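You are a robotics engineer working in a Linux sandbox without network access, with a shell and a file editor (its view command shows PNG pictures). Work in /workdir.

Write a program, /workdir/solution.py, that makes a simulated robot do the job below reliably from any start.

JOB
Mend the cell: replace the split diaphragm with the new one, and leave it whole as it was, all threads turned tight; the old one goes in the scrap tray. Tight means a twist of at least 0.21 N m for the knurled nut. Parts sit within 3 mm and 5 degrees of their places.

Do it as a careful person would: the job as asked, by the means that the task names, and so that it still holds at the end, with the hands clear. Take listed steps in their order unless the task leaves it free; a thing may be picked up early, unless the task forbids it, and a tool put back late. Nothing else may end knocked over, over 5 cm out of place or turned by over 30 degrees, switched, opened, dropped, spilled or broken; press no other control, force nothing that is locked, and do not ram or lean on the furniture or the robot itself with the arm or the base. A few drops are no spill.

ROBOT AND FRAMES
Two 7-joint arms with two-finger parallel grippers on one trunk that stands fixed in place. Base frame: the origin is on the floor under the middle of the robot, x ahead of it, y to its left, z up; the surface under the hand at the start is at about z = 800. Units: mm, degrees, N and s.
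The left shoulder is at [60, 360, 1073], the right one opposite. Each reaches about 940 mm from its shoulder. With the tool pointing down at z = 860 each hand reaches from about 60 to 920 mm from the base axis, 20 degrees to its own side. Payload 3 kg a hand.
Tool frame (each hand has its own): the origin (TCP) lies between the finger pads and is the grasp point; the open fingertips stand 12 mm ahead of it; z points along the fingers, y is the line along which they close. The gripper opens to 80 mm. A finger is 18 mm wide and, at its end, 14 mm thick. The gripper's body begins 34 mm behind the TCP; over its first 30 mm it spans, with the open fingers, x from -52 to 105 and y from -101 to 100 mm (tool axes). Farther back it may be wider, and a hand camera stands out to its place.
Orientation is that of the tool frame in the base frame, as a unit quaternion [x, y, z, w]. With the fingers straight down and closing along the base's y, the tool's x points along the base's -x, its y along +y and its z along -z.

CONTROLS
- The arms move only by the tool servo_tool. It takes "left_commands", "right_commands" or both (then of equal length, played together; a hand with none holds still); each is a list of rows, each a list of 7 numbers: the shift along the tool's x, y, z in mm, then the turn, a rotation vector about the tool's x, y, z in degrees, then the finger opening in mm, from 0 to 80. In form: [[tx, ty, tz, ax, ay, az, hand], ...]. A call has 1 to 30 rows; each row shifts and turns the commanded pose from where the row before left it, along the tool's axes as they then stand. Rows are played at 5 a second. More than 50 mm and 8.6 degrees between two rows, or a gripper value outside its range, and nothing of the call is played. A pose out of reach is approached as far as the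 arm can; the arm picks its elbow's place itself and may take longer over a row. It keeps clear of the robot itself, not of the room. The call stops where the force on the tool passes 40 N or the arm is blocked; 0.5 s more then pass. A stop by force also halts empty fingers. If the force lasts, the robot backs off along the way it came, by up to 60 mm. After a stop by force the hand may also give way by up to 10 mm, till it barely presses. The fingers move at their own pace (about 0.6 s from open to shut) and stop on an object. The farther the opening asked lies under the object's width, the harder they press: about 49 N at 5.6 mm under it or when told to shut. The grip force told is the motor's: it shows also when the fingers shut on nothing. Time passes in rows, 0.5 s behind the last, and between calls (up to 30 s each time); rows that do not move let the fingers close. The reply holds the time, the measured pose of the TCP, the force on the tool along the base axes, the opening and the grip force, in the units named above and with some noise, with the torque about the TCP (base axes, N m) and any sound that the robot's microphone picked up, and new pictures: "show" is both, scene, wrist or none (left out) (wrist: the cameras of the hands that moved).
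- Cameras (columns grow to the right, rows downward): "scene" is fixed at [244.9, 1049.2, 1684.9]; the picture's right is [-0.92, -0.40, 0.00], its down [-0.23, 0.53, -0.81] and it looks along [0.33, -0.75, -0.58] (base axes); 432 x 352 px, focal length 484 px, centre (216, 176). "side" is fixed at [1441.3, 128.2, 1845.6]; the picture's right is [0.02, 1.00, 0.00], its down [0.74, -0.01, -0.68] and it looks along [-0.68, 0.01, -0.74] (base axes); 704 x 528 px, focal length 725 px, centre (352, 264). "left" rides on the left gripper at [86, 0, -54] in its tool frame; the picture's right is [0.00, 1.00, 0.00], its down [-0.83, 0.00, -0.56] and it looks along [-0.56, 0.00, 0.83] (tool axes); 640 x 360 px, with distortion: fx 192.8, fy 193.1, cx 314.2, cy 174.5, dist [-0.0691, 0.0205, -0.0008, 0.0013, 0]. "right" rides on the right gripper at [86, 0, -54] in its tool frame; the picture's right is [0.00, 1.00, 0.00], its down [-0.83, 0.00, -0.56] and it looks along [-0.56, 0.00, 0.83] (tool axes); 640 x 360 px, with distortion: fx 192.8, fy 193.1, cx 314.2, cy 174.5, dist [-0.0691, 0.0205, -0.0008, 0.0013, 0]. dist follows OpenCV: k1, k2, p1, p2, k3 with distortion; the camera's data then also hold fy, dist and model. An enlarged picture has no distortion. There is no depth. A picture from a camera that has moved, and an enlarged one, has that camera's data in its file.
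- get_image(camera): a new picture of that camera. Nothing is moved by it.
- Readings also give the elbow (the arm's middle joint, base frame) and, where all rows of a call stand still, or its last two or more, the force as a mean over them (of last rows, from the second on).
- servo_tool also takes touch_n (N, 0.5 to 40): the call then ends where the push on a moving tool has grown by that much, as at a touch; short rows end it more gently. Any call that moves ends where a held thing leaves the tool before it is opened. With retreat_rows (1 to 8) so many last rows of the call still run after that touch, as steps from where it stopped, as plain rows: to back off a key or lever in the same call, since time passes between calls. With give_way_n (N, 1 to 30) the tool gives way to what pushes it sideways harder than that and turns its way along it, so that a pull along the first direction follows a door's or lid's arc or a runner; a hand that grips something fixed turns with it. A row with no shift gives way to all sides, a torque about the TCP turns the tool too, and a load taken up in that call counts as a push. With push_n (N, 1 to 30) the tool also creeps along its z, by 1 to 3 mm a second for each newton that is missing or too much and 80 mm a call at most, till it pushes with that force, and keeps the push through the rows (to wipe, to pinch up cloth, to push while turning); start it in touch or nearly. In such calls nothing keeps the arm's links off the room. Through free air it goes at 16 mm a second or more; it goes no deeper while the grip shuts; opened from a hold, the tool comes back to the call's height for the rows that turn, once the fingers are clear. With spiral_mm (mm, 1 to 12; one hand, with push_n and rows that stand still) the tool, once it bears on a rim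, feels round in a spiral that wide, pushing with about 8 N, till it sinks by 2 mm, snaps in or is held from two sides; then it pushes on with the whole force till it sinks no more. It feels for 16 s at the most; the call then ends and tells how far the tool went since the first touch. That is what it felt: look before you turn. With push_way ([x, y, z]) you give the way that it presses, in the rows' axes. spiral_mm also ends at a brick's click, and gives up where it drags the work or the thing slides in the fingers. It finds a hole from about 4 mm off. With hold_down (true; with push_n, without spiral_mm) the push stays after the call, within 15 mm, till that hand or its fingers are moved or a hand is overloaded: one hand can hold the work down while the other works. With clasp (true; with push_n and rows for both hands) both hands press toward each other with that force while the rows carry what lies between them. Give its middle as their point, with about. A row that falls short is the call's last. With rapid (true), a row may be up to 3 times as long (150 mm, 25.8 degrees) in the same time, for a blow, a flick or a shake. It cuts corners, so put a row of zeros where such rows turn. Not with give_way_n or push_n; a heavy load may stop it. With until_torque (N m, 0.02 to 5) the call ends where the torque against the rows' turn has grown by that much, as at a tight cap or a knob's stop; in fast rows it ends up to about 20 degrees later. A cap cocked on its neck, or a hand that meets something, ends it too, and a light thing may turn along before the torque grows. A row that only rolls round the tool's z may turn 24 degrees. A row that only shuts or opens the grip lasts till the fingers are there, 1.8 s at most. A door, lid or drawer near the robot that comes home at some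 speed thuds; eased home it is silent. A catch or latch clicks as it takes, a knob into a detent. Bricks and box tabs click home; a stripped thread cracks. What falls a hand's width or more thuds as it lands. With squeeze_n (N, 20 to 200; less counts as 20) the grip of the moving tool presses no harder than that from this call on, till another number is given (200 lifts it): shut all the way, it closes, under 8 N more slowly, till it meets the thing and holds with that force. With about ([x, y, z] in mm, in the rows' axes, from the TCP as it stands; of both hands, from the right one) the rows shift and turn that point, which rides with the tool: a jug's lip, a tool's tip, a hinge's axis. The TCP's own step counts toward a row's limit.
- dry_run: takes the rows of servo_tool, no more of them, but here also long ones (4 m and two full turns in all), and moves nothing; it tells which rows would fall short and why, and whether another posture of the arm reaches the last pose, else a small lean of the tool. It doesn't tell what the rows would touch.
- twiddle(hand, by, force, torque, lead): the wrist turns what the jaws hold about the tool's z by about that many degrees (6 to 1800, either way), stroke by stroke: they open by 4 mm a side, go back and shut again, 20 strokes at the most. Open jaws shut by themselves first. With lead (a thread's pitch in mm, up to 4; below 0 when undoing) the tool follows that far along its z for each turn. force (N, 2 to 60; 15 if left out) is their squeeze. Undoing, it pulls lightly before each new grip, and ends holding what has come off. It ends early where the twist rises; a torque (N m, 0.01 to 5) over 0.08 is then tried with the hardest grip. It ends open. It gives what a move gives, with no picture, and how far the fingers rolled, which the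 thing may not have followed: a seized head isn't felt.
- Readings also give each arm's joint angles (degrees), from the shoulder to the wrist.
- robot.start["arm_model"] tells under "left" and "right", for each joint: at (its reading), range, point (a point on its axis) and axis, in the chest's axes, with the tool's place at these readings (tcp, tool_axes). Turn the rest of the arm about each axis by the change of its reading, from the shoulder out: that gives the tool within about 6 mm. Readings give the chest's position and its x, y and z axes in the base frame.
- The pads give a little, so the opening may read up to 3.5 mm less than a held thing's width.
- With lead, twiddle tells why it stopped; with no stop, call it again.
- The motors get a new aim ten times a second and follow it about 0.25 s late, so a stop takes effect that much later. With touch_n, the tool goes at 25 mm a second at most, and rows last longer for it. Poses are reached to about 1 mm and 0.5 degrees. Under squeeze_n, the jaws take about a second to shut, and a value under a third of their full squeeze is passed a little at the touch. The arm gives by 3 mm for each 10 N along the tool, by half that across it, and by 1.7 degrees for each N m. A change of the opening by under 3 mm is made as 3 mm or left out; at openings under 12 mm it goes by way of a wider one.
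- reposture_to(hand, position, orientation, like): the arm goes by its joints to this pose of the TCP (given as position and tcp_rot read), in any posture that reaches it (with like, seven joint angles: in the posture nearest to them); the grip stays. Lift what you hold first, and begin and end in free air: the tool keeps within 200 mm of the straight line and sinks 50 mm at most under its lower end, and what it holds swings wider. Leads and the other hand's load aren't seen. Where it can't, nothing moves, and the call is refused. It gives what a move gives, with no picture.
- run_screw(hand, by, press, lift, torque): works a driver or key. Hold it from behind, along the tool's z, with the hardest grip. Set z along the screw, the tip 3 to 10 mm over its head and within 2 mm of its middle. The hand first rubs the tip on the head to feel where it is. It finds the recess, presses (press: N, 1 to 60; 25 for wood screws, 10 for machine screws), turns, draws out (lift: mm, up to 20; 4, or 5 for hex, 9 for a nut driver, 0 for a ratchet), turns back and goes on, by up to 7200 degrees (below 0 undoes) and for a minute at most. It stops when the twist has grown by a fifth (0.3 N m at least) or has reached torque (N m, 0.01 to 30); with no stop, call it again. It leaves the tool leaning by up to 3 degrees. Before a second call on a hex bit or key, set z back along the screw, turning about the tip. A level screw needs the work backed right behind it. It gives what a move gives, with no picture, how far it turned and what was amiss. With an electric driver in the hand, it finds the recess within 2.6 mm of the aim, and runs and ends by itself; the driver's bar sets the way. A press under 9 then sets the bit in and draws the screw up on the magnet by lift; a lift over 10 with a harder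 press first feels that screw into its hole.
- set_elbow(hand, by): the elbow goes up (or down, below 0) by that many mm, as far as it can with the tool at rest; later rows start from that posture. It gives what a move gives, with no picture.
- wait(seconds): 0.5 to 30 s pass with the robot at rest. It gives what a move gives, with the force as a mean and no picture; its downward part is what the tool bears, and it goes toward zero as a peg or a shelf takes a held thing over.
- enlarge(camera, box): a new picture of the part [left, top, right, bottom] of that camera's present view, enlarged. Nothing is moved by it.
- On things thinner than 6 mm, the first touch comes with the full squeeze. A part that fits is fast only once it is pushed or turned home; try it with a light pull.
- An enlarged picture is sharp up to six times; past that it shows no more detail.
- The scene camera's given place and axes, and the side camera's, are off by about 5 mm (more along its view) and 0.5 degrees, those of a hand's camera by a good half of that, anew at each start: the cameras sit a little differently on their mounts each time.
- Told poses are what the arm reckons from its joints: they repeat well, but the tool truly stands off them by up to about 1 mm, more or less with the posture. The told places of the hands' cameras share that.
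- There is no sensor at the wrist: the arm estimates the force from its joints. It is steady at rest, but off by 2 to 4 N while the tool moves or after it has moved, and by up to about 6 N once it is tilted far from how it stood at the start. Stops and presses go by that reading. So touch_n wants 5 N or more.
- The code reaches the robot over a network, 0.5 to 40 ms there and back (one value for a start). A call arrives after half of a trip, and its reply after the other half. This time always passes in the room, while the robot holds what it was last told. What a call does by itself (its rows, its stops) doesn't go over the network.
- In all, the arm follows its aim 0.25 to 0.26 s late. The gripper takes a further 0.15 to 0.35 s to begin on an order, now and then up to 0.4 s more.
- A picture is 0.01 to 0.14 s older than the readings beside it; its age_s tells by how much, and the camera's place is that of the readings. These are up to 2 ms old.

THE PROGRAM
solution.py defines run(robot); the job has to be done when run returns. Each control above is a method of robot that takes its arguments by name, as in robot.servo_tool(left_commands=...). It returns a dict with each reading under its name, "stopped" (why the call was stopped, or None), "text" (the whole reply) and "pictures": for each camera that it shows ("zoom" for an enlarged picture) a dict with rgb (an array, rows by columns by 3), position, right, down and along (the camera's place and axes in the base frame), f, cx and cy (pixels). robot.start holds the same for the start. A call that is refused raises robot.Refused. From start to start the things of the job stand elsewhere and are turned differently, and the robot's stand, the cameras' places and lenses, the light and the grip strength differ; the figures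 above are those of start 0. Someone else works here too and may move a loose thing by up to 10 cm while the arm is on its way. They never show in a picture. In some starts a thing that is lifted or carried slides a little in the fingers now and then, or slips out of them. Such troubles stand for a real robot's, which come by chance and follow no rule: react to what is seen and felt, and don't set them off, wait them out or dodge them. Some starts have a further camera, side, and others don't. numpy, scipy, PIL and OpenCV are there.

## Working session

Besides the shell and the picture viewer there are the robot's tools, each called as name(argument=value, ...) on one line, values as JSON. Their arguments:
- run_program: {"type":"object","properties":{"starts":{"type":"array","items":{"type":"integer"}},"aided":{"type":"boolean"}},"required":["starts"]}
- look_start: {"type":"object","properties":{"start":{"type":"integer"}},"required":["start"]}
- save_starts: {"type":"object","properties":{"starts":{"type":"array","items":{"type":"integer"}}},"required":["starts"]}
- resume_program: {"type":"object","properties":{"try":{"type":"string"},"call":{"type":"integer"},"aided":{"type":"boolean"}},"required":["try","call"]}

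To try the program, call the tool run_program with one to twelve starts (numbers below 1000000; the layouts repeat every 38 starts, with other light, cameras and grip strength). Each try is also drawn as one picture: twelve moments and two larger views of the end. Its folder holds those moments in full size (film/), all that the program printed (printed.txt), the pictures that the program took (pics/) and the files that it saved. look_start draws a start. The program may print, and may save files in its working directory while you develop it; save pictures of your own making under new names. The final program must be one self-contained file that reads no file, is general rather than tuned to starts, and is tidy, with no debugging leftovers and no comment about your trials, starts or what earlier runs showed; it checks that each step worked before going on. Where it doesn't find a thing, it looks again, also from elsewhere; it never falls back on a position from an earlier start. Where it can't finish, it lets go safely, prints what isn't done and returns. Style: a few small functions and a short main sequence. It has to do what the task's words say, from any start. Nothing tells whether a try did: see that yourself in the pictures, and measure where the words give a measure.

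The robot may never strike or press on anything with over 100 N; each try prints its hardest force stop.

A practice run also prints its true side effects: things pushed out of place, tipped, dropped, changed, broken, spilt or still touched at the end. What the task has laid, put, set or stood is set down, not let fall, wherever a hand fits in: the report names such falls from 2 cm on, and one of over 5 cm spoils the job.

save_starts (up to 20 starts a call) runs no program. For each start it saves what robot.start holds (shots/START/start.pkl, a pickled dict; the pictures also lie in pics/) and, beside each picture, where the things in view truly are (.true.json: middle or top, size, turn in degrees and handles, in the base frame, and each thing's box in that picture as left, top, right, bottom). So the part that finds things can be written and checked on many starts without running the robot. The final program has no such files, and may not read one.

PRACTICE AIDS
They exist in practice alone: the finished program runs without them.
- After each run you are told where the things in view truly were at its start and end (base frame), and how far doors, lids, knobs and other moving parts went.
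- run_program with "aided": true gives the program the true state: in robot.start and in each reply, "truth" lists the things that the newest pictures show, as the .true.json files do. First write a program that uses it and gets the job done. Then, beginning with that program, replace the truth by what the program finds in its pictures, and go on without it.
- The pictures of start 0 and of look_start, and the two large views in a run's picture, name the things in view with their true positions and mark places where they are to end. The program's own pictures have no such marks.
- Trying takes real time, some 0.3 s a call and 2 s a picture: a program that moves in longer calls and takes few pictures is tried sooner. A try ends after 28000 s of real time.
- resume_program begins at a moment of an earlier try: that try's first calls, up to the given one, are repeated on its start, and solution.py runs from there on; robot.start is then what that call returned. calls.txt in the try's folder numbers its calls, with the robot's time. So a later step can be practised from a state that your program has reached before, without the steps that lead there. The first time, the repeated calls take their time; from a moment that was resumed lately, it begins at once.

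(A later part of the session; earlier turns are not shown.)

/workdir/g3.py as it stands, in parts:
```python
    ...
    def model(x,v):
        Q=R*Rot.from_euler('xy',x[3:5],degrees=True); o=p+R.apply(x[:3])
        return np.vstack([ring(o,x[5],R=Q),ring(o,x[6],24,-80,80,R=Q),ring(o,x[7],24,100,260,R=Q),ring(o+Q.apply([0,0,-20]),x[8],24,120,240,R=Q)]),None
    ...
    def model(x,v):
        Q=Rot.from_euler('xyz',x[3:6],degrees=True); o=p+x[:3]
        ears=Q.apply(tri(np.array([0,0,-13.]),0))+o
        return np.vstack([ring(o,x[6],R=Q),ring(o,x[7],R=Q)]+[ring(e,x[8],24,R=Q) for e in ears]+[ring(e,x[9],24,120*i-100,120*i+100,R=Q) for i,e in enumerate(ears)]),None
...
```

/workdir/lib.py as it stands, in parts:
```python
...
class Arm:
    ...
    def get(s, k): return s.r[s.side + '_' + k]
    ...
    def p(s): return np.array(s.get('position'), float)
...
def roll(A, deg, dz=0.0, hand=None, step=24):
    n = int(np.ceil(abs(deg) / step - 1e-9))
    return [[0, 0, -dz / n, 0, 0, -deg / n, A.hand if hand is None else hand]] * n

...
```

View /workdir/pics/a.png

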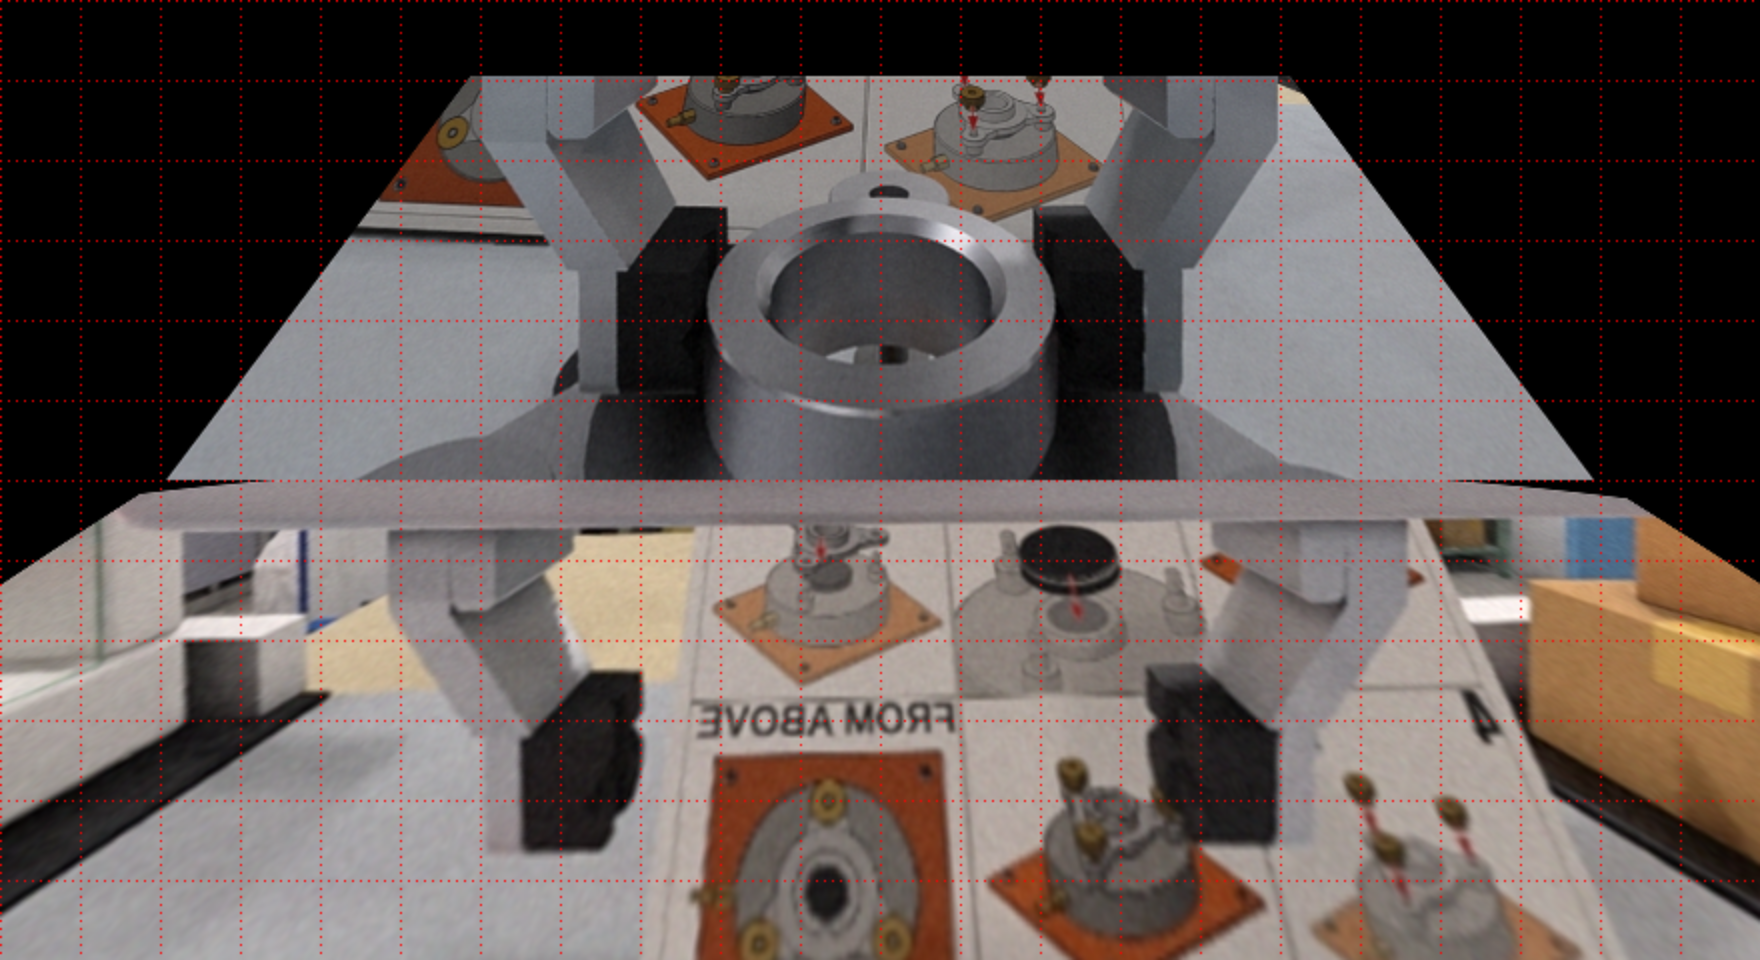

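```bash
mkdir -p /workdir/src && cd /workdir && cat > src/a_base.py <<'E'
"""Mends the bursting cell: opens it, scraps the split diaphragm, fits the new one and screws it up tight.

Units are mm, degrees and N. A pose is (x, y, z, roll, pitch, yaw) of a frame whose z points up: a part's frame
lies in the middle of its top, a hand's frame at the TCP, with the hand's camera on its -x side.
"""
from dataclasses import dataclass
from functools import cached_property, partial

import cv2
import numpy as np
from scipy.optimize import least_squares
from scipy.spatial.transform import Rotation

TABLE, PLATE, BODY, BOSS, STUD_TIP = 800, 808, 845, 855, 877.5
DIAPHRAGM_SEAT, FLANGE_SEAT, NUT_SEAT, NUT_LOOSE = 858, 879, 886, 894
TRAY_FLOOR, TRAY_RIM, TRAY_SIZE = 803, 830, (110, 130)
LEAFLET_WIDTH, LEAFLET_HEIGHT, LEAFLET_DEPTH = 420, 265, 147
STUD_CIRCLE, PITCH, THREAD = 54, 1.25, 2200
OVERHEAD, HOVER, FINGERTIP = 1100, 35, 12
TIGHT = 0.3
SLIGHT_LEANS = (0, 6, -6, 12, -12)
LEANS = SLIGHT_LEANS + (20, -20, -30, -40)
DOWN = Rotation.from_euler('y', 180, degrees=True)

# Colours as bounds on log(red / green), log(green / blue) and log(brightness), each taken against the table's grey.
ORANGE = (0.15, 0.18, -1.5), (0.8, 1.2, 1.0)
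RED = (0.3, -0.25, -1.8), (3.0, 0.22, 1.0)
BRASS = (-0.08, 0.08, -1.8), (0.4, 2.0, 1.5)
BROWN = (0.14, 0.08, -2.0), (0.6, 0.7, 1.0)
BLACK = (-0.2, -0.25, -3.0), (0.12, 0.2, -0.25)
STEEL = (-0.15, -0.2, -2.0), (0.15, 0.15, 1.5)


class Setback(Exception):
    """A step went wrong in a way that another try may mend."""


@dataclass(eq=False)
class Part:
    name: str
    rims: tuple          # radii of the round edges on its top
    width: float         # between the fingers
    height: float
    radius: float        # of the room that it takes up
    squeeze: float
    colour: tuple
    foot: bool = False   # its wall runs straight down to a round lower edge
    ears: bool = False   # it has three ears with holes for the studs
    pose: np.ndarray = None
    lost: bool = False


def make_nut():
    return Part('nut', (4.25, 13.6), 27.5, 20, 14, 40, BRASS)


def make_flange():
    return Part('flange', (17.3, 23.5), 48, 21, 68, 45, STEEL, ears=True)


def make_diaphragm(name, colour):
    return Part(name, (26.2,), 54, 11, 27, 25, colour, foot=True)


# Geometry

def attitude(pose):
    return Rotation.from_euler('xyz', pose[..., 3:], degrees=True)


def placed(points, pose):
    """Points given in the frame of a pose, in the base frame."""
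    return points @ attitude(pose).as_matrix().T + pose[:3]


def level_pose(point, height, yaw=0):
    return np.array([point[0], point[1], height, 0, 0, yaw], float)


def raised(pose, by):
    return pose + [0, 0, by, 0, 0, 0]


def wrap(angle, period=360):
    return (angle + period / 2) % period - period / 2


def heading(angle):
    angle = np.radians(angle)
    return np.stack([np.cos(angle), np.sin(angle), np.zeros_like(angle)], -1)


def apart(first, second):
    return np.linalg.norm(first[..., :2] - second[..., :2], axis=-1)


def three_around(pose):
    return pose[:3] + STUD_CIRCLE * heading(pose[5] + np.array([0, 120, 240]))


def ring(radius, centre=(0, 0, 0), middle=0, span=360, count=48):
    """Points of a level arc, each paired with a close neighbour that gives the arc's direction there."""
    angles = middle + span * ((np.arange(count) + 0.5) / count - 0.5)
    return np.asarray(centre) + radius * heading(angles[:, None] + [0, 0.1])


def outline(part, facing=0):
    """The round edges of a part, in its frame, that a camera lying in the direction `facing` sees."""
    edges = [ring(radius) for radius in part.rims]
    if part.foot:
        edges.append(ring(part.radius, (0, 0, -part.height), facing, 140, 24))
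    if part.ears:
        for angle in (0, 120, 240):
            ear = STUD_CIRCLE * heading(angle) - [0, 0, 13]
            edges += [ring(4.7, ear, count=24), ring(13.6, ear, angle, 200, 24)]
    return np.vstack(edges)


def sheet(corner, along, across, step):
    """A grid of points over a parallelogram."""
    first, second = (np.linspace(0, side, int(np.linalg.norm(side) / step) + 2) for side in (along, across))
    return (corner + first[:, None] + second).reshape(-1, 3)


def border(length, width):
    """Points along the edge of a level rectangle about the origin."""
    corners = np.array([[1, 1, 0], [-1, 1, 0], [-1, -1, 0], [1, -1, 0], [1, 1, 0]]) * [length / 2, width / 2, 0]
    return np.linspace(corners[:-1], corners[1:], 24).reshape(-1, 3)


def nominal_grip(lean, depth=9):
    """Pose of the hand in a part's frame when the fingertips reach `depth` down its sides."""
    sine, cosine = np.sin(np.radians(lean)), np.cos(np.radians(lean))
    return np.array([-FINGERTIP * sine, 0, FINGERTIP * cosine + 9 * abs(sine) - depth, 0, -lean, 0])


def hand_poses(top, grip, yaws):
    """Poses of a hand that has this grip on a level part at `top`, with the part turned to each of the yaws."""
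    yaws = np.asarray(yaws, float)
    poses = np.tile(grip, (len(yaws), 1))
    poses[:, :3] = top[:3] + grip[0] * heading(yaws) + grip[1] * heading(yaws + 90) + [0, 0, grip[2]]
    poses[:, 5] += yaws
    return poses


def clearance(poses, points, gap, load=None):
    """For each pose, the least distance from the points to the hand, opened by `gap`, and to what it holds."""
    boxes = [[(-9, gap / 2, -FINGERTIP), (9, gap / 2 + 14, 4)],
             [(-11, gap / 2, 4), (11, gap / 2 + 26, 34)],
             [(-32, 0, 34), (32, 104, 100)],
             [(30, 0, 50), (52, 20, 90)],
             [(-117, 0, 43), (-30, 24, 100)],
             [(-60, 0, 100), (60, 60, 320)]]
    if load:
        boxes.append([(-load.radius, 0, -load.height - 6), (load.radius, load.radius, 0)])
    low, high = np.array(boxes, float).transpose(1, 0, 2)[:, :, None]
    result = []
    for pose, axes in zip(poses, attitude(poses).as_matrix()):
        local = (points - pose[:3]) @ axes
        local[:, 1] = np.abs(local[:, 1])
        result.append(np.linalg.norm(np.maximum(np.maximum(low - local, local - high), 0), axis=2).min())
    return np.array(result)
E
cat > src/b_vision.py <<'E'


# Vision

class View:
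    """A picture of a hand's camera. `mount` corrects the told camera pose: three turns and three shifts."""

    def __init__(self, picture, mount, grey=None):
        self.picture, self.mount, self.grey = picture, mount, grey
        self.axes = np.array([picture['right'], picture['down'], picture['along']], float)
        self.eye = picture['position'] + mount[3:] @ self.axes

    @cached_property
    def rgb(self):
        return np.asarray(self.picture['rgb'], np.float32)

    @cached_property
    def smooth(self):
        return cv2.GaussianBlur(self.rgb, (0, 0), 1)

    def project(self, points, mount=None):
        lens, mount = self.picture, self.mount if mount is None else mount
        local = (points - lens['position']) @ self.axes.T - mount[3:]
        local = local @ Rotation.from_rotvec(mount[:3], degrees=True).as_matrix()
        x, y = np.moveaxis(np.clip(local[..., :2] / np.maximum(local[..., 2:], 1e-3), -3, 3), -1, 0)
        if 'dist' in lens:
            k1, k2, p1, p2, k3 = lens['dist']
            r2 = x * x + y * y
            k = 1 + r2 * (k1 + r2 * (k2 + r2 * k3))
            x, y = x * k + 2 * p1 * x * y + p2 * (r2 + 2 * x * x), y * k + p1 * (r2 + 2 * y * y) + 2 * p2 * x * y
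        return np.stack([lens['f'] * x + lens['cx'], lens.get('fy', lens['f']) * y + lens['cy']], -1) - 0.5

    def sample(self, points):
        """The colours seen at a grid of points; NaN outside the picture."""
        return pixels_at(self.rgb, self.project(points))

    def shows(self, colour, points):
        level = np.log(self.sample(points) + 8) - np.log(self.grey + 8)
        tint = np.stack([level[..., 0] - level[..., 1], level[..., 1] - level[..., 2], level.mean(-1)], -1)
        return ((tint > colour[0]) & (tint < colour[1])).all(-1).astype(np.float32)

    def nearest_edges(self, edges, reach, mount):
        """For each point of an outline: the edge in the picture within `reach` mm, its normal and a weight."""
        pixels, neighbours = np.moveaxis(self.project(edges, mount), 1, 0)
        normals = (neighbours - pixels)[:, ::-1] * [1, -1]
        normals /= np.linalg.norm(normals, axis=1, keepdims=True) + 1e-12
        span = max(2, reach * self.picture['f'] / np.linalg.norm(edges[:, 0] - self.eye, axis=1).mean())
        steps = np.arange(-int(2 * span) - 2, int(2 * span) + 3) / 2
        across = pixels_at(self.smooth, pixels[:, None] + steps[:, None] * normals[:, None], cv2.INTER_CUBIC)
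        slope = np.linalg.norm(across[:, 2:] - across[:, :-2], axis=2) / (20 + across.mean((1, 2)))[:, None]
        slope = np.nan_to_num(slope)
        before, here, after = slope[:, :-2], slope[:, 1:-1], slope[:, 2:]
        merit = (here >= before) * (here > after) * here * np.exp(-(steps[2:-2] / span) ** 2)
        best = np.arange(len(edges)), merit.argmax(1)
        offsets = (steps[2:-2] + 0.25 * (before - after) / np.minimum(before - 2 * here + after, -1e-9))[best]
        found = merit[best] > 0.02
        return pixels + np.where(found, offsets, 0)[:, None] * normals, normals, found * np.minimum(1, here[best] / 0.15)


def pixels_at(image, places, interpolation=cv2.INTER_LINEAR):
    return cv2.remap(image, places.astype(np.float32), None, interpolation, borderValue=(np.nan,) * 3)


def grid(centre, half, step):
    """A level square of points; its rows run along x and its columns along y."""
    offsets = step * np.arange(-int(half / step), int(half / step) + 1)
    return centre[:3] + np.stack(np.meshgrid(offsets, offsets, [0.0], indexing='ij'), -1)[:, :, 0]


def rim_score(view, points, radii):
    """How well round edges of these radii fit about each point of a grid, from -1 to 1."""
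    step = points[1, 0, 0] - points[0, 0, 0]
    along_x, along_y = np.gradient(cv2.GaussianBlur(np.log(view.sample(points) + 20), (0, 0), 1), axis=(0, 1))
    field = np.nan_to_num(((along_x + 1j * along_y) ** 2).sum(2))
    field /= np.abs(field) + 0.002
    offsets = grid(np.zeros(3), max(radii) / step + 4, 1) @ [1, 1j, 0]
    bands = [np.exp(-(np.abs(offsets) - radius / step) ** 2) for radius in radii]
    kernel = np.mean([band / band.sum() for band in bands], 0) * np.exp(2j * np.angle(offsets))
    return cv2.filter2D(field.real, -1, kernel.real) + cv2.filter2D(field.imag, -1, kernel.imag)


def band_mean(mask, points, inner, outer):
    """The mean of a mask between two radii about each point of a grid."""
    step = points[1, 0, 0] - points[0, 0, 0]
    distance = np.linalg.norm(grid(np.zeros(3), outer, step), axis=2)
    band = ((distance >= inner) & (distance <= outer)).astype(np.float32)
    return cv2.filter2D(mask, -1, band / band.sum())


def peaks(points, score, count, spacing):
    """The points of a grid with the highest scores, at least `spacing` from each other."""
    score, found = score.copy(), []
    for _ in range(count):
        found.append(points[np.unravel_index(score.argmax(), score.shape)])
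        score[apart(points, found[-1]) < spacing] = -np.inf
    return found


def best_triangle(points, score, yaws):
    """The pose at which three peaks of the score stand around it as the studs do, and their mean score."""
    step = points[1, 0, 0] - points[0, 0, 0]
    score = cv2.dilate(score, np.ones((2 * int(2.5 / step) + 1,) * 2))
    totals = []
    for yaw in yaws:
        shifts = np.round(three_around(level_pose((0, 0), 0, yaw))[:, :2] / step).astype(int)
        totals.append(np.mean([np.roll(score, -shift, (0, 1)) for shift in shifts], 0))
    turn, row, column = np.unravel_index(np.argmax(totals), np.shape(totals))
    return level_pose(points[row, column], points[0, 0, 2], yaws[turn]), totals[turn][row, column]


def fit(views, model, guess, leeway, reaches=(2.5, 1.5, 1, 0.6, 0.4, 0.4)):
    """Draws a model onto the edges in the views; gives its values and the share of its outline that was found.

    model(values) gives the outline and the camera's mount; `leeway` is how far each value is likely to be off.
    """
    values, stiffness = np.array(guess, float), 1 / np.square(leeway)
    for reach in reaches:
        edges, mount = model(values)
        matches = [view.nearest_edges(edges, reach, mount) for view in views]
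        targets, normals, strength = (np.concatenate(column) for column in zip(*matches))

        def misses(trial):
            edges, mount = model(trial)
            return ((np.concatenate([view.project(edges[:, 0], mount) for view in views]) - targets) * normals).sum(1)

        miss, change = misses(values), np.zeros(len(values))
        slopes = np.stack([(misses(values + 0.01 * unit) - miss) / 0.01 for unit in np.eye(len(values))], 1)
        for scale in np.maximum(0.5, 2 * reach * 0.8 ** np.arange(12)):
            weighted = slopes.T * strength / (1 + ((miss + slopes @ change) / scale) ** 2) ** 2
            change = np.linalg.solve(weighted @ slopes + np.diag(stiffness),
                                     -weighted @ miss - (values - guess) * stiffness)
        values += change
    return values, np.mean((np.abs(miss + slopes @ change) < 1) & (strength > 0))


def ear_yaw(view, top, near):
    """The flange's yaw, by its three holes: of the three that look alike, the one closest to `near`."""
    points = grid(top - [0, 0, 13], 75, 0.5)
    score = cv2.dilate(rim_score(view, points, (4.7, 13.6)), np.ones((5, 5)))
    yaws = near + np.arange(-60, 60)
    holes = np.round(STUD_CIRCLE * heading(yaws[:, None] + [0, 120, 240]) / 0.5).astype(int) + len(points) // 2
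    return yaws[score[holes[..., 0], holes[..., 1]].sum(1).argmax()]


def sight(view, part, near, half, heights=(0,), tilt=1):
    """The pose of a part that lies within `half` of `near`, or None if the view doesn't show it there."""
    results = []
    for height in heights:
        points = grid(raised(near, height), half + part.rims[-1] + 3, 0.4)
        score = np.where(apart(points, near) < half, rim_score(view, points, part.rims), -1)
        for top in peaks(points, score, 3 if part.foot else 1, 3):
            yaw = ear_yaw(view, top, near[5]) if part.ears else near[5]
            edges = outline(part, np.degrees(np.arctan2(*(view.eye - top)[1::-1])) - yaw)
            results.append(fit([view], lambda pose: (placed(edges, pose), view.mount),
                               level_pose(top, top[2], yaw), (3, 3, 2, tilt, tilt, 3 if part.ears else 0.01)))
    pose, share = max(results, key=lambda result: result[1])
    coloured = not part.foot or view.shows(part.colour, placed(ring(0.7 * part.radius), pose)).mean() > 0.5
    return pose if share > 0.5 and coloured else None


def likely_places(view, part, centre, allowed):
    """The three places on the table that look most like the part in a wide view."""
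    points = grid(level_pose(centre, TABLE + part.height), 450, 1.5)
    colour = band_mean(view.shows(part.colour, points), points, 0, part.rims[-1])
    score = np.maximum(rim_score(view, points, part.rims), 0) * (0.2 + colour) * allowed(points)
    return [level_pose(top, top[2]) for top in peaks(points, score, 3, 40)]


def likely_cells(view, centre):
    """The three places that look most like the cell's orange plate around its grey body."""
    points = grid(level_pose(centre, PLATE), 450, 3)
    orange = view.shows(ORANGE, points)
    score = band_mean(orange, points, 60, 95) - band_mean(orange, points, 125, 150)
    return [level_pose(point, NUT_SEAT) for point in peaks(points, score, 3, 100)]


def sight_nuts(view, near):
    """The pose of the cell by its three nuts, their tops and how well they show."""
    points = grid(level_pose(near, NUT_SEAT), 110, 0.5)
    score = rim_score(view, points, make_nut().rims)
    cell, merit = best_triangle(points, score, near[5] + np.arange(-60, 60, 3))
    tops = [peaks(points, np.where(apart(points, top) < 8, score, -1), 1, 1)[0] for top in three_around(cell)]
    return cell, np.array(tops), merit


def calibrate(views, cell, cell_leeway):
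    """The camera's mount and the cell's pose that together explain the nuts in all views."""
    guess, leeway = np.r_[np.zeros(6), cell[[0, 1, 5]]], np.r_[[0.5] * 3, [4] * 3, [cell_leeway] * 3]
    seen = np.array([view.project(sight_nuts(view, cell)[1]) for view in views])
    rims = outline(make_nut())

    def tops(values):
        return three_around(level_pose(values[6:], NUT_SEAT, values[8]))

    def misses(values):
        pixels = np.array([view.project(tops(values), values[:6]) for view in views])
        return np.r_[(pixels - seen).ravel(), (values - guess) / leeway]

    rough = least_squares(misses, guess, loss='soft_l1').x
    values, share = fit(views, lambda values: (np.vstack([rims + top for top in tops(values)]), values[:6]),
                        rough, leeway, (1, 0.6, 0.4, 0.4))
    if share < 0.5:
        raise Setback('the nuts do not show clearly')
    return values[:6], level_pose(values[6:], NUT_SEAT, values[8])


def sight_tray(view, centre):
    """The pose of the scrap tray's rim: the red patch of its size that shows at both its rim's and its foot's height."""
    points = grid(level_pose(centre, TRAY_RIM), 550, 2)
    red = view.shows(RED, points) * view.shows(RED, points - [0, 0, TRAY_RIM - TABLE - 2])
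    red = cv2.morphologyEx(red.astype(np.uint8), cv2.MORPH_CLOSE, np.ones((5, 5)))
    for contour in cv2.findContours(red, cv2.RETR_EXTERNAL, cv2.CHAIN_APPROX_NONE)[0]:
        middle, sides, yaw = cv2.minAreaRect(points[contour[:, 0, 1], contour[:, 0, 0], :2].astype(np.float32))
        if np.abs(np.sort(sides) - TRAY_SIZE).max() < 14:
            return level_pose(middle, TRAY_RIM, yaw + 90 * (sides[0] > sides[1]))
    return None


def sight_leaflet(view, cell):
    """The pose of the middle of the leaflet's lower edge, which shows as a long dark line behind the cell."""
    back, sideways = np.arange(80, 320, 2.0), np.arange(-450, 451, 3.0)
    results = []
    for yaw in np.arange(-35, 36):
        points = level_pose(cell, TABLE + 1)[:3] + back[:, None, None] * heading(yaw) + sideways[:, None] * heading(yaw + 90)
        light = np.log(view.sample(points).mean(2) + 8)
        line = np.clip(np.nan_to_num(np.minimum(light[:-8], light[8:]) - light[4:-4]), 0, 0.3)
        score = cv2.blur(line, (LEAFLET_WIDTH // 3, 1), borderType=cv2.BORDER_CONSTANT)
        results.append((score.max(), level_pose(peaks(points[4:-4], score, 1, 1)[0], TABLE, yaw)))
    return max(results, key=lambda result: result[0])[1]
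E
cat > tv.py <<'E'
import pickle,glob,time,numpy as np
np.set_printoptions(suppress=True, precision=2, linewidth=200)
exec(open('src/a_base.py').read()+open('src/b_vision.py').read())
from PIL import Image
ims=[]
for f in sorted(glob.glob('runs/009_*/views.pkl')):
    t0=time.time()
    D=pickle.load(open(f,'rb')); s=int(f.split('start')[1].split('/')[0])
    S=pickle.load(open('shots/%d/start.pkl'%s,'rb'))
    grey=np.median(S['pictures']['left']['rgb'][:150,160:480],(0,1))
    T={t['name']:t for k in ('survey','high') for t in D[k]['truth'] if 'centre' in t}
    v=View(D['survey']['pic'],np.zeros(6),grey)
    cs=likely_cells(v,(650,100)); print(s,grey,T['split diaphragm']['centre'],[c[:2] for c in cs],[round(sight_nuts(v,c)[2],2) for c in cs])
    vs=[View(D[k]['pic'],np.zeros(6),grey) for k in ('high_z','c0','c1','c2')]
    cell,_,m=sight_nuts(vs[0],cs[0]); mount,cell=calibrate(vs,cell,9); print('   cell',cell,round(m,2),mount)
    v=View(D['survey']['pic'],mount,grey); h=View(D['high']['pic'],mount,grey)
    print('   tray',T['scrap tray']['centre'],T['scrap tray']['yaw'],sight_tray(v,cell),sight_tray(h,cell))
    lf=sight_leaflet(h,cell); print('   leaf',sight_leaflet(v,cell),lf)
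    new=make_diaphragm('new',BLACK)
    print('   new',T['new diaphragm']['centre'],[p[:2] for p in likely_places(h,new,cell,lambda p:1)], sight(h,new,level_pose(T['new diaphragm']['centre'],811),20),'%.1f'%(time.time()-t0))
    im=np.array(D['high']['pic']['rgb'])
    for u in h.project(placed(sheet(np.array([0,-210,0]),np.array([0,420,0]),np.array([147,0,265]),50),lf)): cv2.circle(im,tuple(np.round(u).astype(int)),1,(255,0,0),-1)
    ims.append(im)
Image.fromarray(np.vstack([np.hstack(ims[i:i+3]) for i in (0,3,6)])).save('pics/a.png')
E
python3 tv.py
```

```text
0 [152. 151. 152.] [729.0, 155.0, 852.0] [array([731., 157.]), array([971., 154.]), array([1100.,  142.])] [np.float32(0.69), np.float32(0.25), np.float32(0.2)]
   cell [728.9  154.48 886.     0.     0.    -3.22] 0.85 [-0.04 -0.54 -0.19 -1.94 -3.69 -1.14]
   tray [590.0, -39.0, 815.0] 157.0 [590.59 -38.24 830.     0.     0.   156.8 ] None
   leaf [864.82 263.12 800.     0.     0.    -1.  ] [862.82 263.16 800.     0.     0.    -1.  ]
   new [762.0, 31.0, 805.0] [array([761.9 ,  29.98]), array([1174.4 ,  421.48]), array([959.9 , 122.98])] [761.82  30.97 811.52   0.13   0.21  -0.  ] 1.6
1 [170. 174. 182.] [648.0, 34.0, 852.0] [array([653.,  31.]), array([926., -32.]), array([908., 490.])] [np.float32(0.63), np.float32(0.19), np.float32(0.11)]
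   cell [648.2   34.12 886.     0.     0.    -2.28] 0.87 [-0.08 -0.11 -0.15  3.28  0.1   0.05]
   tray [614.0, -295.0, 815.0] -92.0 [ 616.19 -294.36  830.      0.      0.     87.71] [ 615.04 -296.22  830.      0.      0.     87.8 ]
   leaf [833.9  117.16 800.     0.     0.    -6.  ] [833.59 114.18 800.     0.     0.    -6.  ]
   new [594.0, -94.0, 805.0] [array([594.2 , -90.38]), array([870.2 , -25.88]), array([922.7 , -33.38])] [595.14 -93.85 811.21   0.2    0.11   0.  ] 1.5
2 [146. 157. 164.] [758.0, 223.0, 852.0] [array([761., 223.]), array([1022.,  214.]), array([896., 181.])] [np.float32(0.66), np.float32(0.26), np.float32(0.36)]
   cell [757.58 223.31 886.     0.     0.     6.38] 0.89 [ 0.15 -0.1  -0.1   3.31 -4.2   1.95]
   tray [787.0, -46.0, 815.0] -178.0 [784.35 -47.61 830.     0.     0.     1.68] [784.91 -47.15 830.     0.     0.     1.4 ]
   leaf [906.95 317.15 800.     0.     0.    -2.  ] [907.05 320.15 800.     0.     0.    -2.  ]
   new [672.0, 82.0, 805.0] [array([670.58,  82.31]), array([999.08, 175.31]), array([1051.58,  349.31])] [670.88  82.32 811.62  -0.13   0.03   0.  ] 1.5
4 [169. 171. 179.] [642.0, -31.0, 852.0] [array([935., 550.]), array([656., -38.]), array([ 893., -350.])] [np.float32(0.11), np.float32(0.71), np.float32(0.2)]Traceback (most recent call last):
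  File "/workdir/tv.py", line 15, in <module>
    cell,_,m=sight_nuts(vs[0],cs[0]); mount,cell=calibrate(vs,cell,9); print('   cell',cell,round(m,2),mount)
                                                 ~~~~~~~~~^^^^^^^^^^^
  File "<string>", line 365, in calibrate
Setback: the nuts do not show clearly
```

View /workdir/pics/a.png

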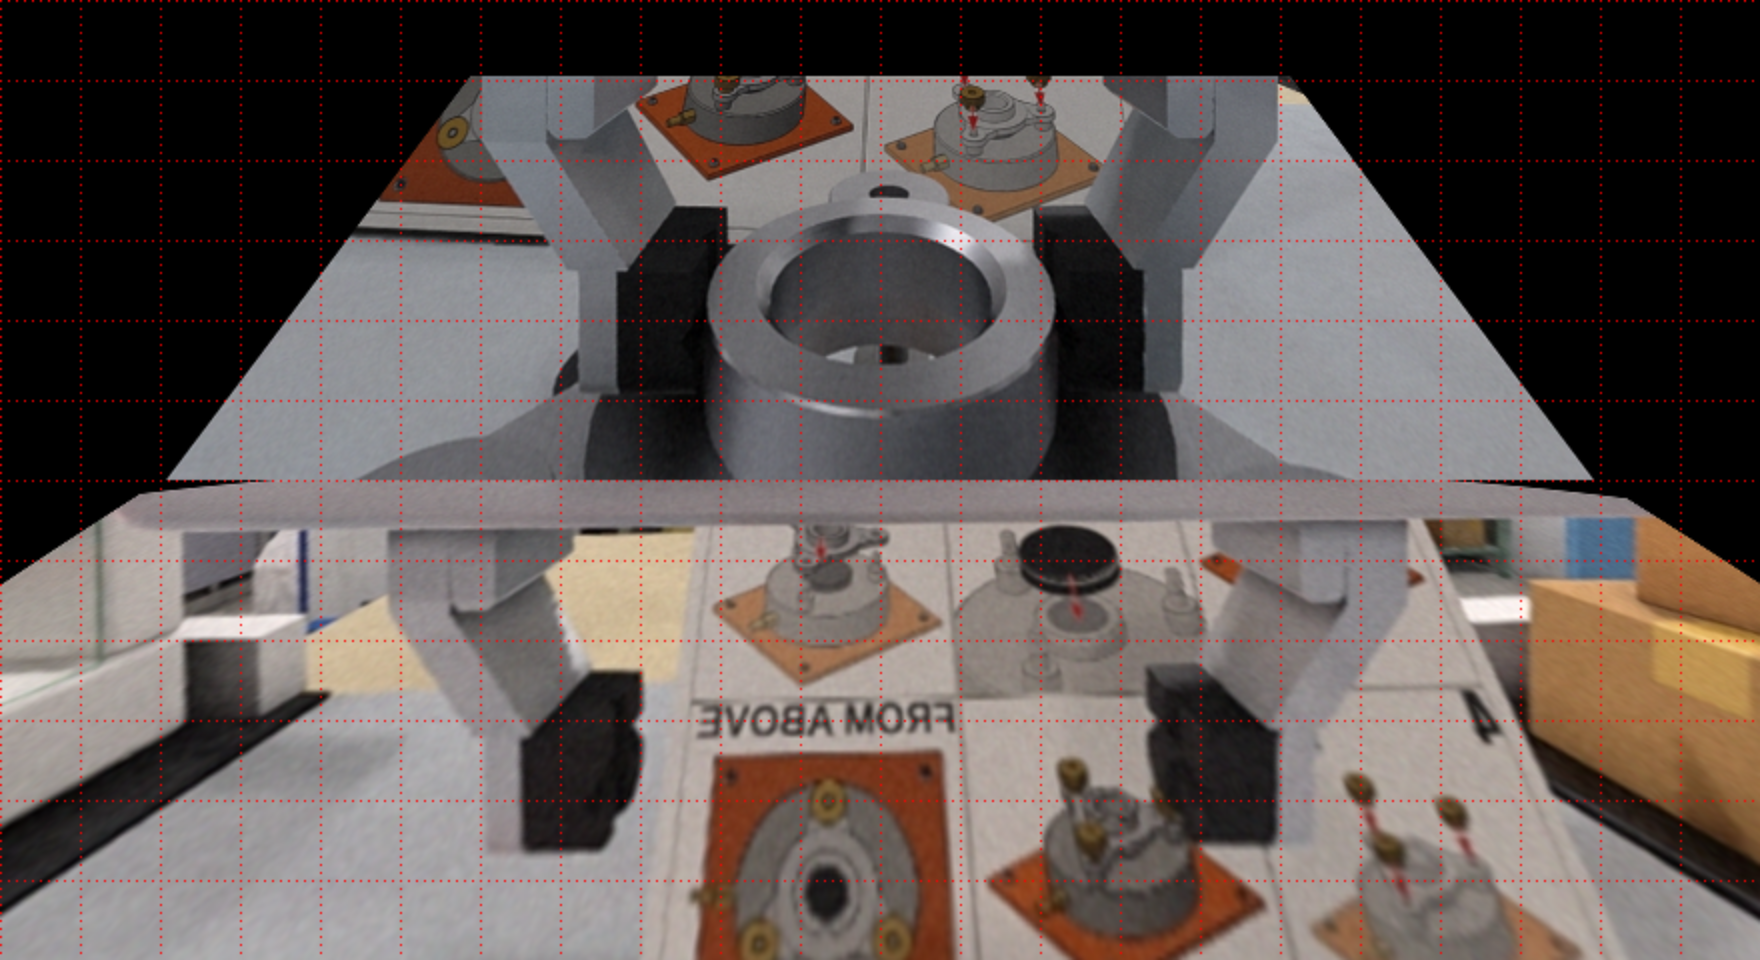

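```bash
cd /workdir && python3 - <<'E'
s=open('src/b_vision.py').read()
a=s.index('def likely_cells'); b=s.index('def sight_nuts')
s=s[:a]+s[b:]
s=s.replace('''def calibrate(views''','''def sight_cell(view, centre):
    """The rough pose of the cell: of the orange patches as large as its plate, the one that shows three nuts."""
    points = grid(level_pose(centre, PLATE), 450, 3)
    orange = view.shows(ORANGE, points)
    score = band_mean(orange, points, 60, 95) - band_mean(orange, points, 125, 150)
    cell, _, merit = max((sight_nuts(view, level_pose(point, NUT_SEAT)) for point in peaks(points, score, 5, 100)),
                         key=lambda result: result[2])
    return cell if merit > 0.45 else None


def calibrate(views''')
open('src/b_vision.py','w').write(s)
s=open('tv.py').read()
s=s.replace("cs=likely_cells(v,(650,100)); print(s,grey,T['split diaphragm']['centre'],[c[:2] for c in cs],[round(sight_nuts(v,c)[2],2) for c in cs])","cs=[sight_cell(v,(650,100))]; print(s,grey,T['split diaphragm']['centre'],cs)")
open('tv.py','w').write(s)
E
python3 tv.py
```

```text
0 [152. 151. 152.] [729.0, 155.0, 852.0] [array([733.5, 160.5, 886. ,   0. ,   0. ,  -6. ])]
   cell [728.9  154.48 886.     0.     0.    -3.22] 0.85 [-0.04 -0.54 -0.19 -1.94 -3.69 -1.14]
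   tray [590.0, -39.0, 815.0] 157.0 [590.59 -38.24 830.     0.     0.   156.8 ] None
   leaf [864.82 263.12 800.     0.     0.    -1.  ] [862.82 263.16 800.     0.     0.    -1.  ]
   new [762.0, 31.0, 805.0] [array([761.9 ,  29.98]), array([1174.4 ,  421.48]), array([959.9 , 122.98])] [761.82  30.97 811.52   0.13   0.21  -0.  ] 1.8
1 [170. 174. 182.] [648.0, 34.0, 852.0] [array([646. ,  30.5, 886. ,   0. ,   0. ,  -3. ])]
   cell [648.2   34.12 886.     0.     0.    -2.28] 0.87 [-0.08 -0.11 -0.15  3.28  0.1   0.05]
   tray [614.0, -295.0, 815.0] -92.0 [ 616.19 -294.36  830.      0.      0.     87.71] [ 615.04 -296.22  830.      0.      0.     87.8 ]
   leaf [833.9  117.16 800.     0.     0.    -6.  ] [833.59 114.18 800.     0.     0.    -6.  ]
   new [594.0, -94.0, 805.0] [array([594.2 , -90.38]), array([870.2 , -25.88]), array([922.7 , -33.38])] [595.14 -93.85 811.21   0.2    0.11   0.  ] 1.7
2 [146. 157. 164.] [758.0, 223.0, 852.0] [array([764. , 219.5, 886. ,   0. ,   0. ,   6. ])]
   cell [757.58 223.31 886.     0.     0.     6.38] 0.89 [ 0.15 -0.1  -0.1   3.31 -4.2   1.95]
   tray [787.0, -46.0, 815.0] -178.0 [784.35 -47.61 830.     0.     0.     1.68] [784.91 -47.15 830.     0.     0.     1.4 ]
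   leaf [906.95 317.15 800.     0.     0.    -2.  ] [907.05 320.15 800.     0.     0.    -2.  ]
   new [672.0, 82.0, 805.0] [array([670.58,  82.31]), array([999.08, 175.31]), array([1051.58,  349.31])] [670.88  82.32 811.62  -0.13   0.03   0.  ] 1.7
4 [169. 171. 179.] [642.0, -31.0, 852.0] [array([649.5, -32.5, 886. ,   0. ,   0. ,  -9. ])]
   cell [642.71 -30.93 886.     0.     0.    -6.32] 0.88 [ 0.14  0.35  0.28 -0.51 -4.91 -3.89]
   tray [587.0, -357.0, 815.0] -96.0 [ 586.73 -355.71  830.      0.      0.     83.66] [ 586.69 -357.05  830.      0.      0.     83.48]
   leaf [ 804.8  -141.78  800.      0.      0.     -1.  ] [ 805.04 -138.66  800.      0.      0.     -2.  ]
   new [484.0, -223.0, 805.0] [array([ 897.71, -152.43]), array([1091.21,  228.57]), array([921.71, 174.57])] None 1.7
5 [155. 155. 149.] [717.0, 37.0, 852.0] [array([720.5,  32.5, 886. ,   0. ,   0. ,  -6. ])]
   cell [716.81  37.26 886.     0.     0.    -4.09] 0.86 [ 0.04 -0.01 -0.04  2.86 -4.35 -3.46]
   tray [675.0, -291.0, 815.0] -94.0 [ 674.08 -292.16  830.      0.      0.     86.1 ] [ 673.79 -290.95  830.      0.      0.     85.91]
   leaf [872.35 -63.89 800.     0.     0.   -19.  ] [869.48 -66.07 800.     0.     0.   -19.  ]
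   new [581.0, -31.0, 805.0] [array([583.31, -27.24]), array([ 914.81, -253.74]), array([1132.31,  482.76])] [580.87 -29.82 811.62   0.04   0.12   0.  ] 1.8
6 [144. 157. 168.] [684.0, 224.0, 852.0] [array([688.5, 220. , 886. ,   0. ,   0. ,   0. ])]
   cell [684.29 223.82 886.     0.     0.     2.39] 0.89 [-0.    0.1  -0.02  2.9  -2.87 -2.5 ]
   tray [759.0, 50.0, 815.0] -75.0 [763.05  50.03 830.     0.     0.   105.26] [760.95  50.33 830.     0.     0.   104.93]
   leaf [895.38 285.56 800.     0.     0.    -7.  ] [893.3  288.36 800.     0.     0.    -8.  ]
   new [512.0, 168.0, 805.0] [array([1104.29,  -32.68]), array([930.29, 145.82]), array([1098.29,  460.82])] None 1.7
7 [161. 166. 169.] [782.0, 293.0, 852.0] [None]Traceback (most recent call last):
  File "/workdir/tv.py", line 15, in <module>
    cell,_,m=sight_nuts(vs[0],cs[0]); mount,cell=calibrate(vs,cell,9); print('   cell',cell,round(m,2),mount)
             ~~~~~~~~~~^^^^^^^^^^^^^
  File "<string>", line 333, in sight_nuts
  File "<string>", line 77, in level_pose
TypeError: 'NoneType' object is not subscriptable
```

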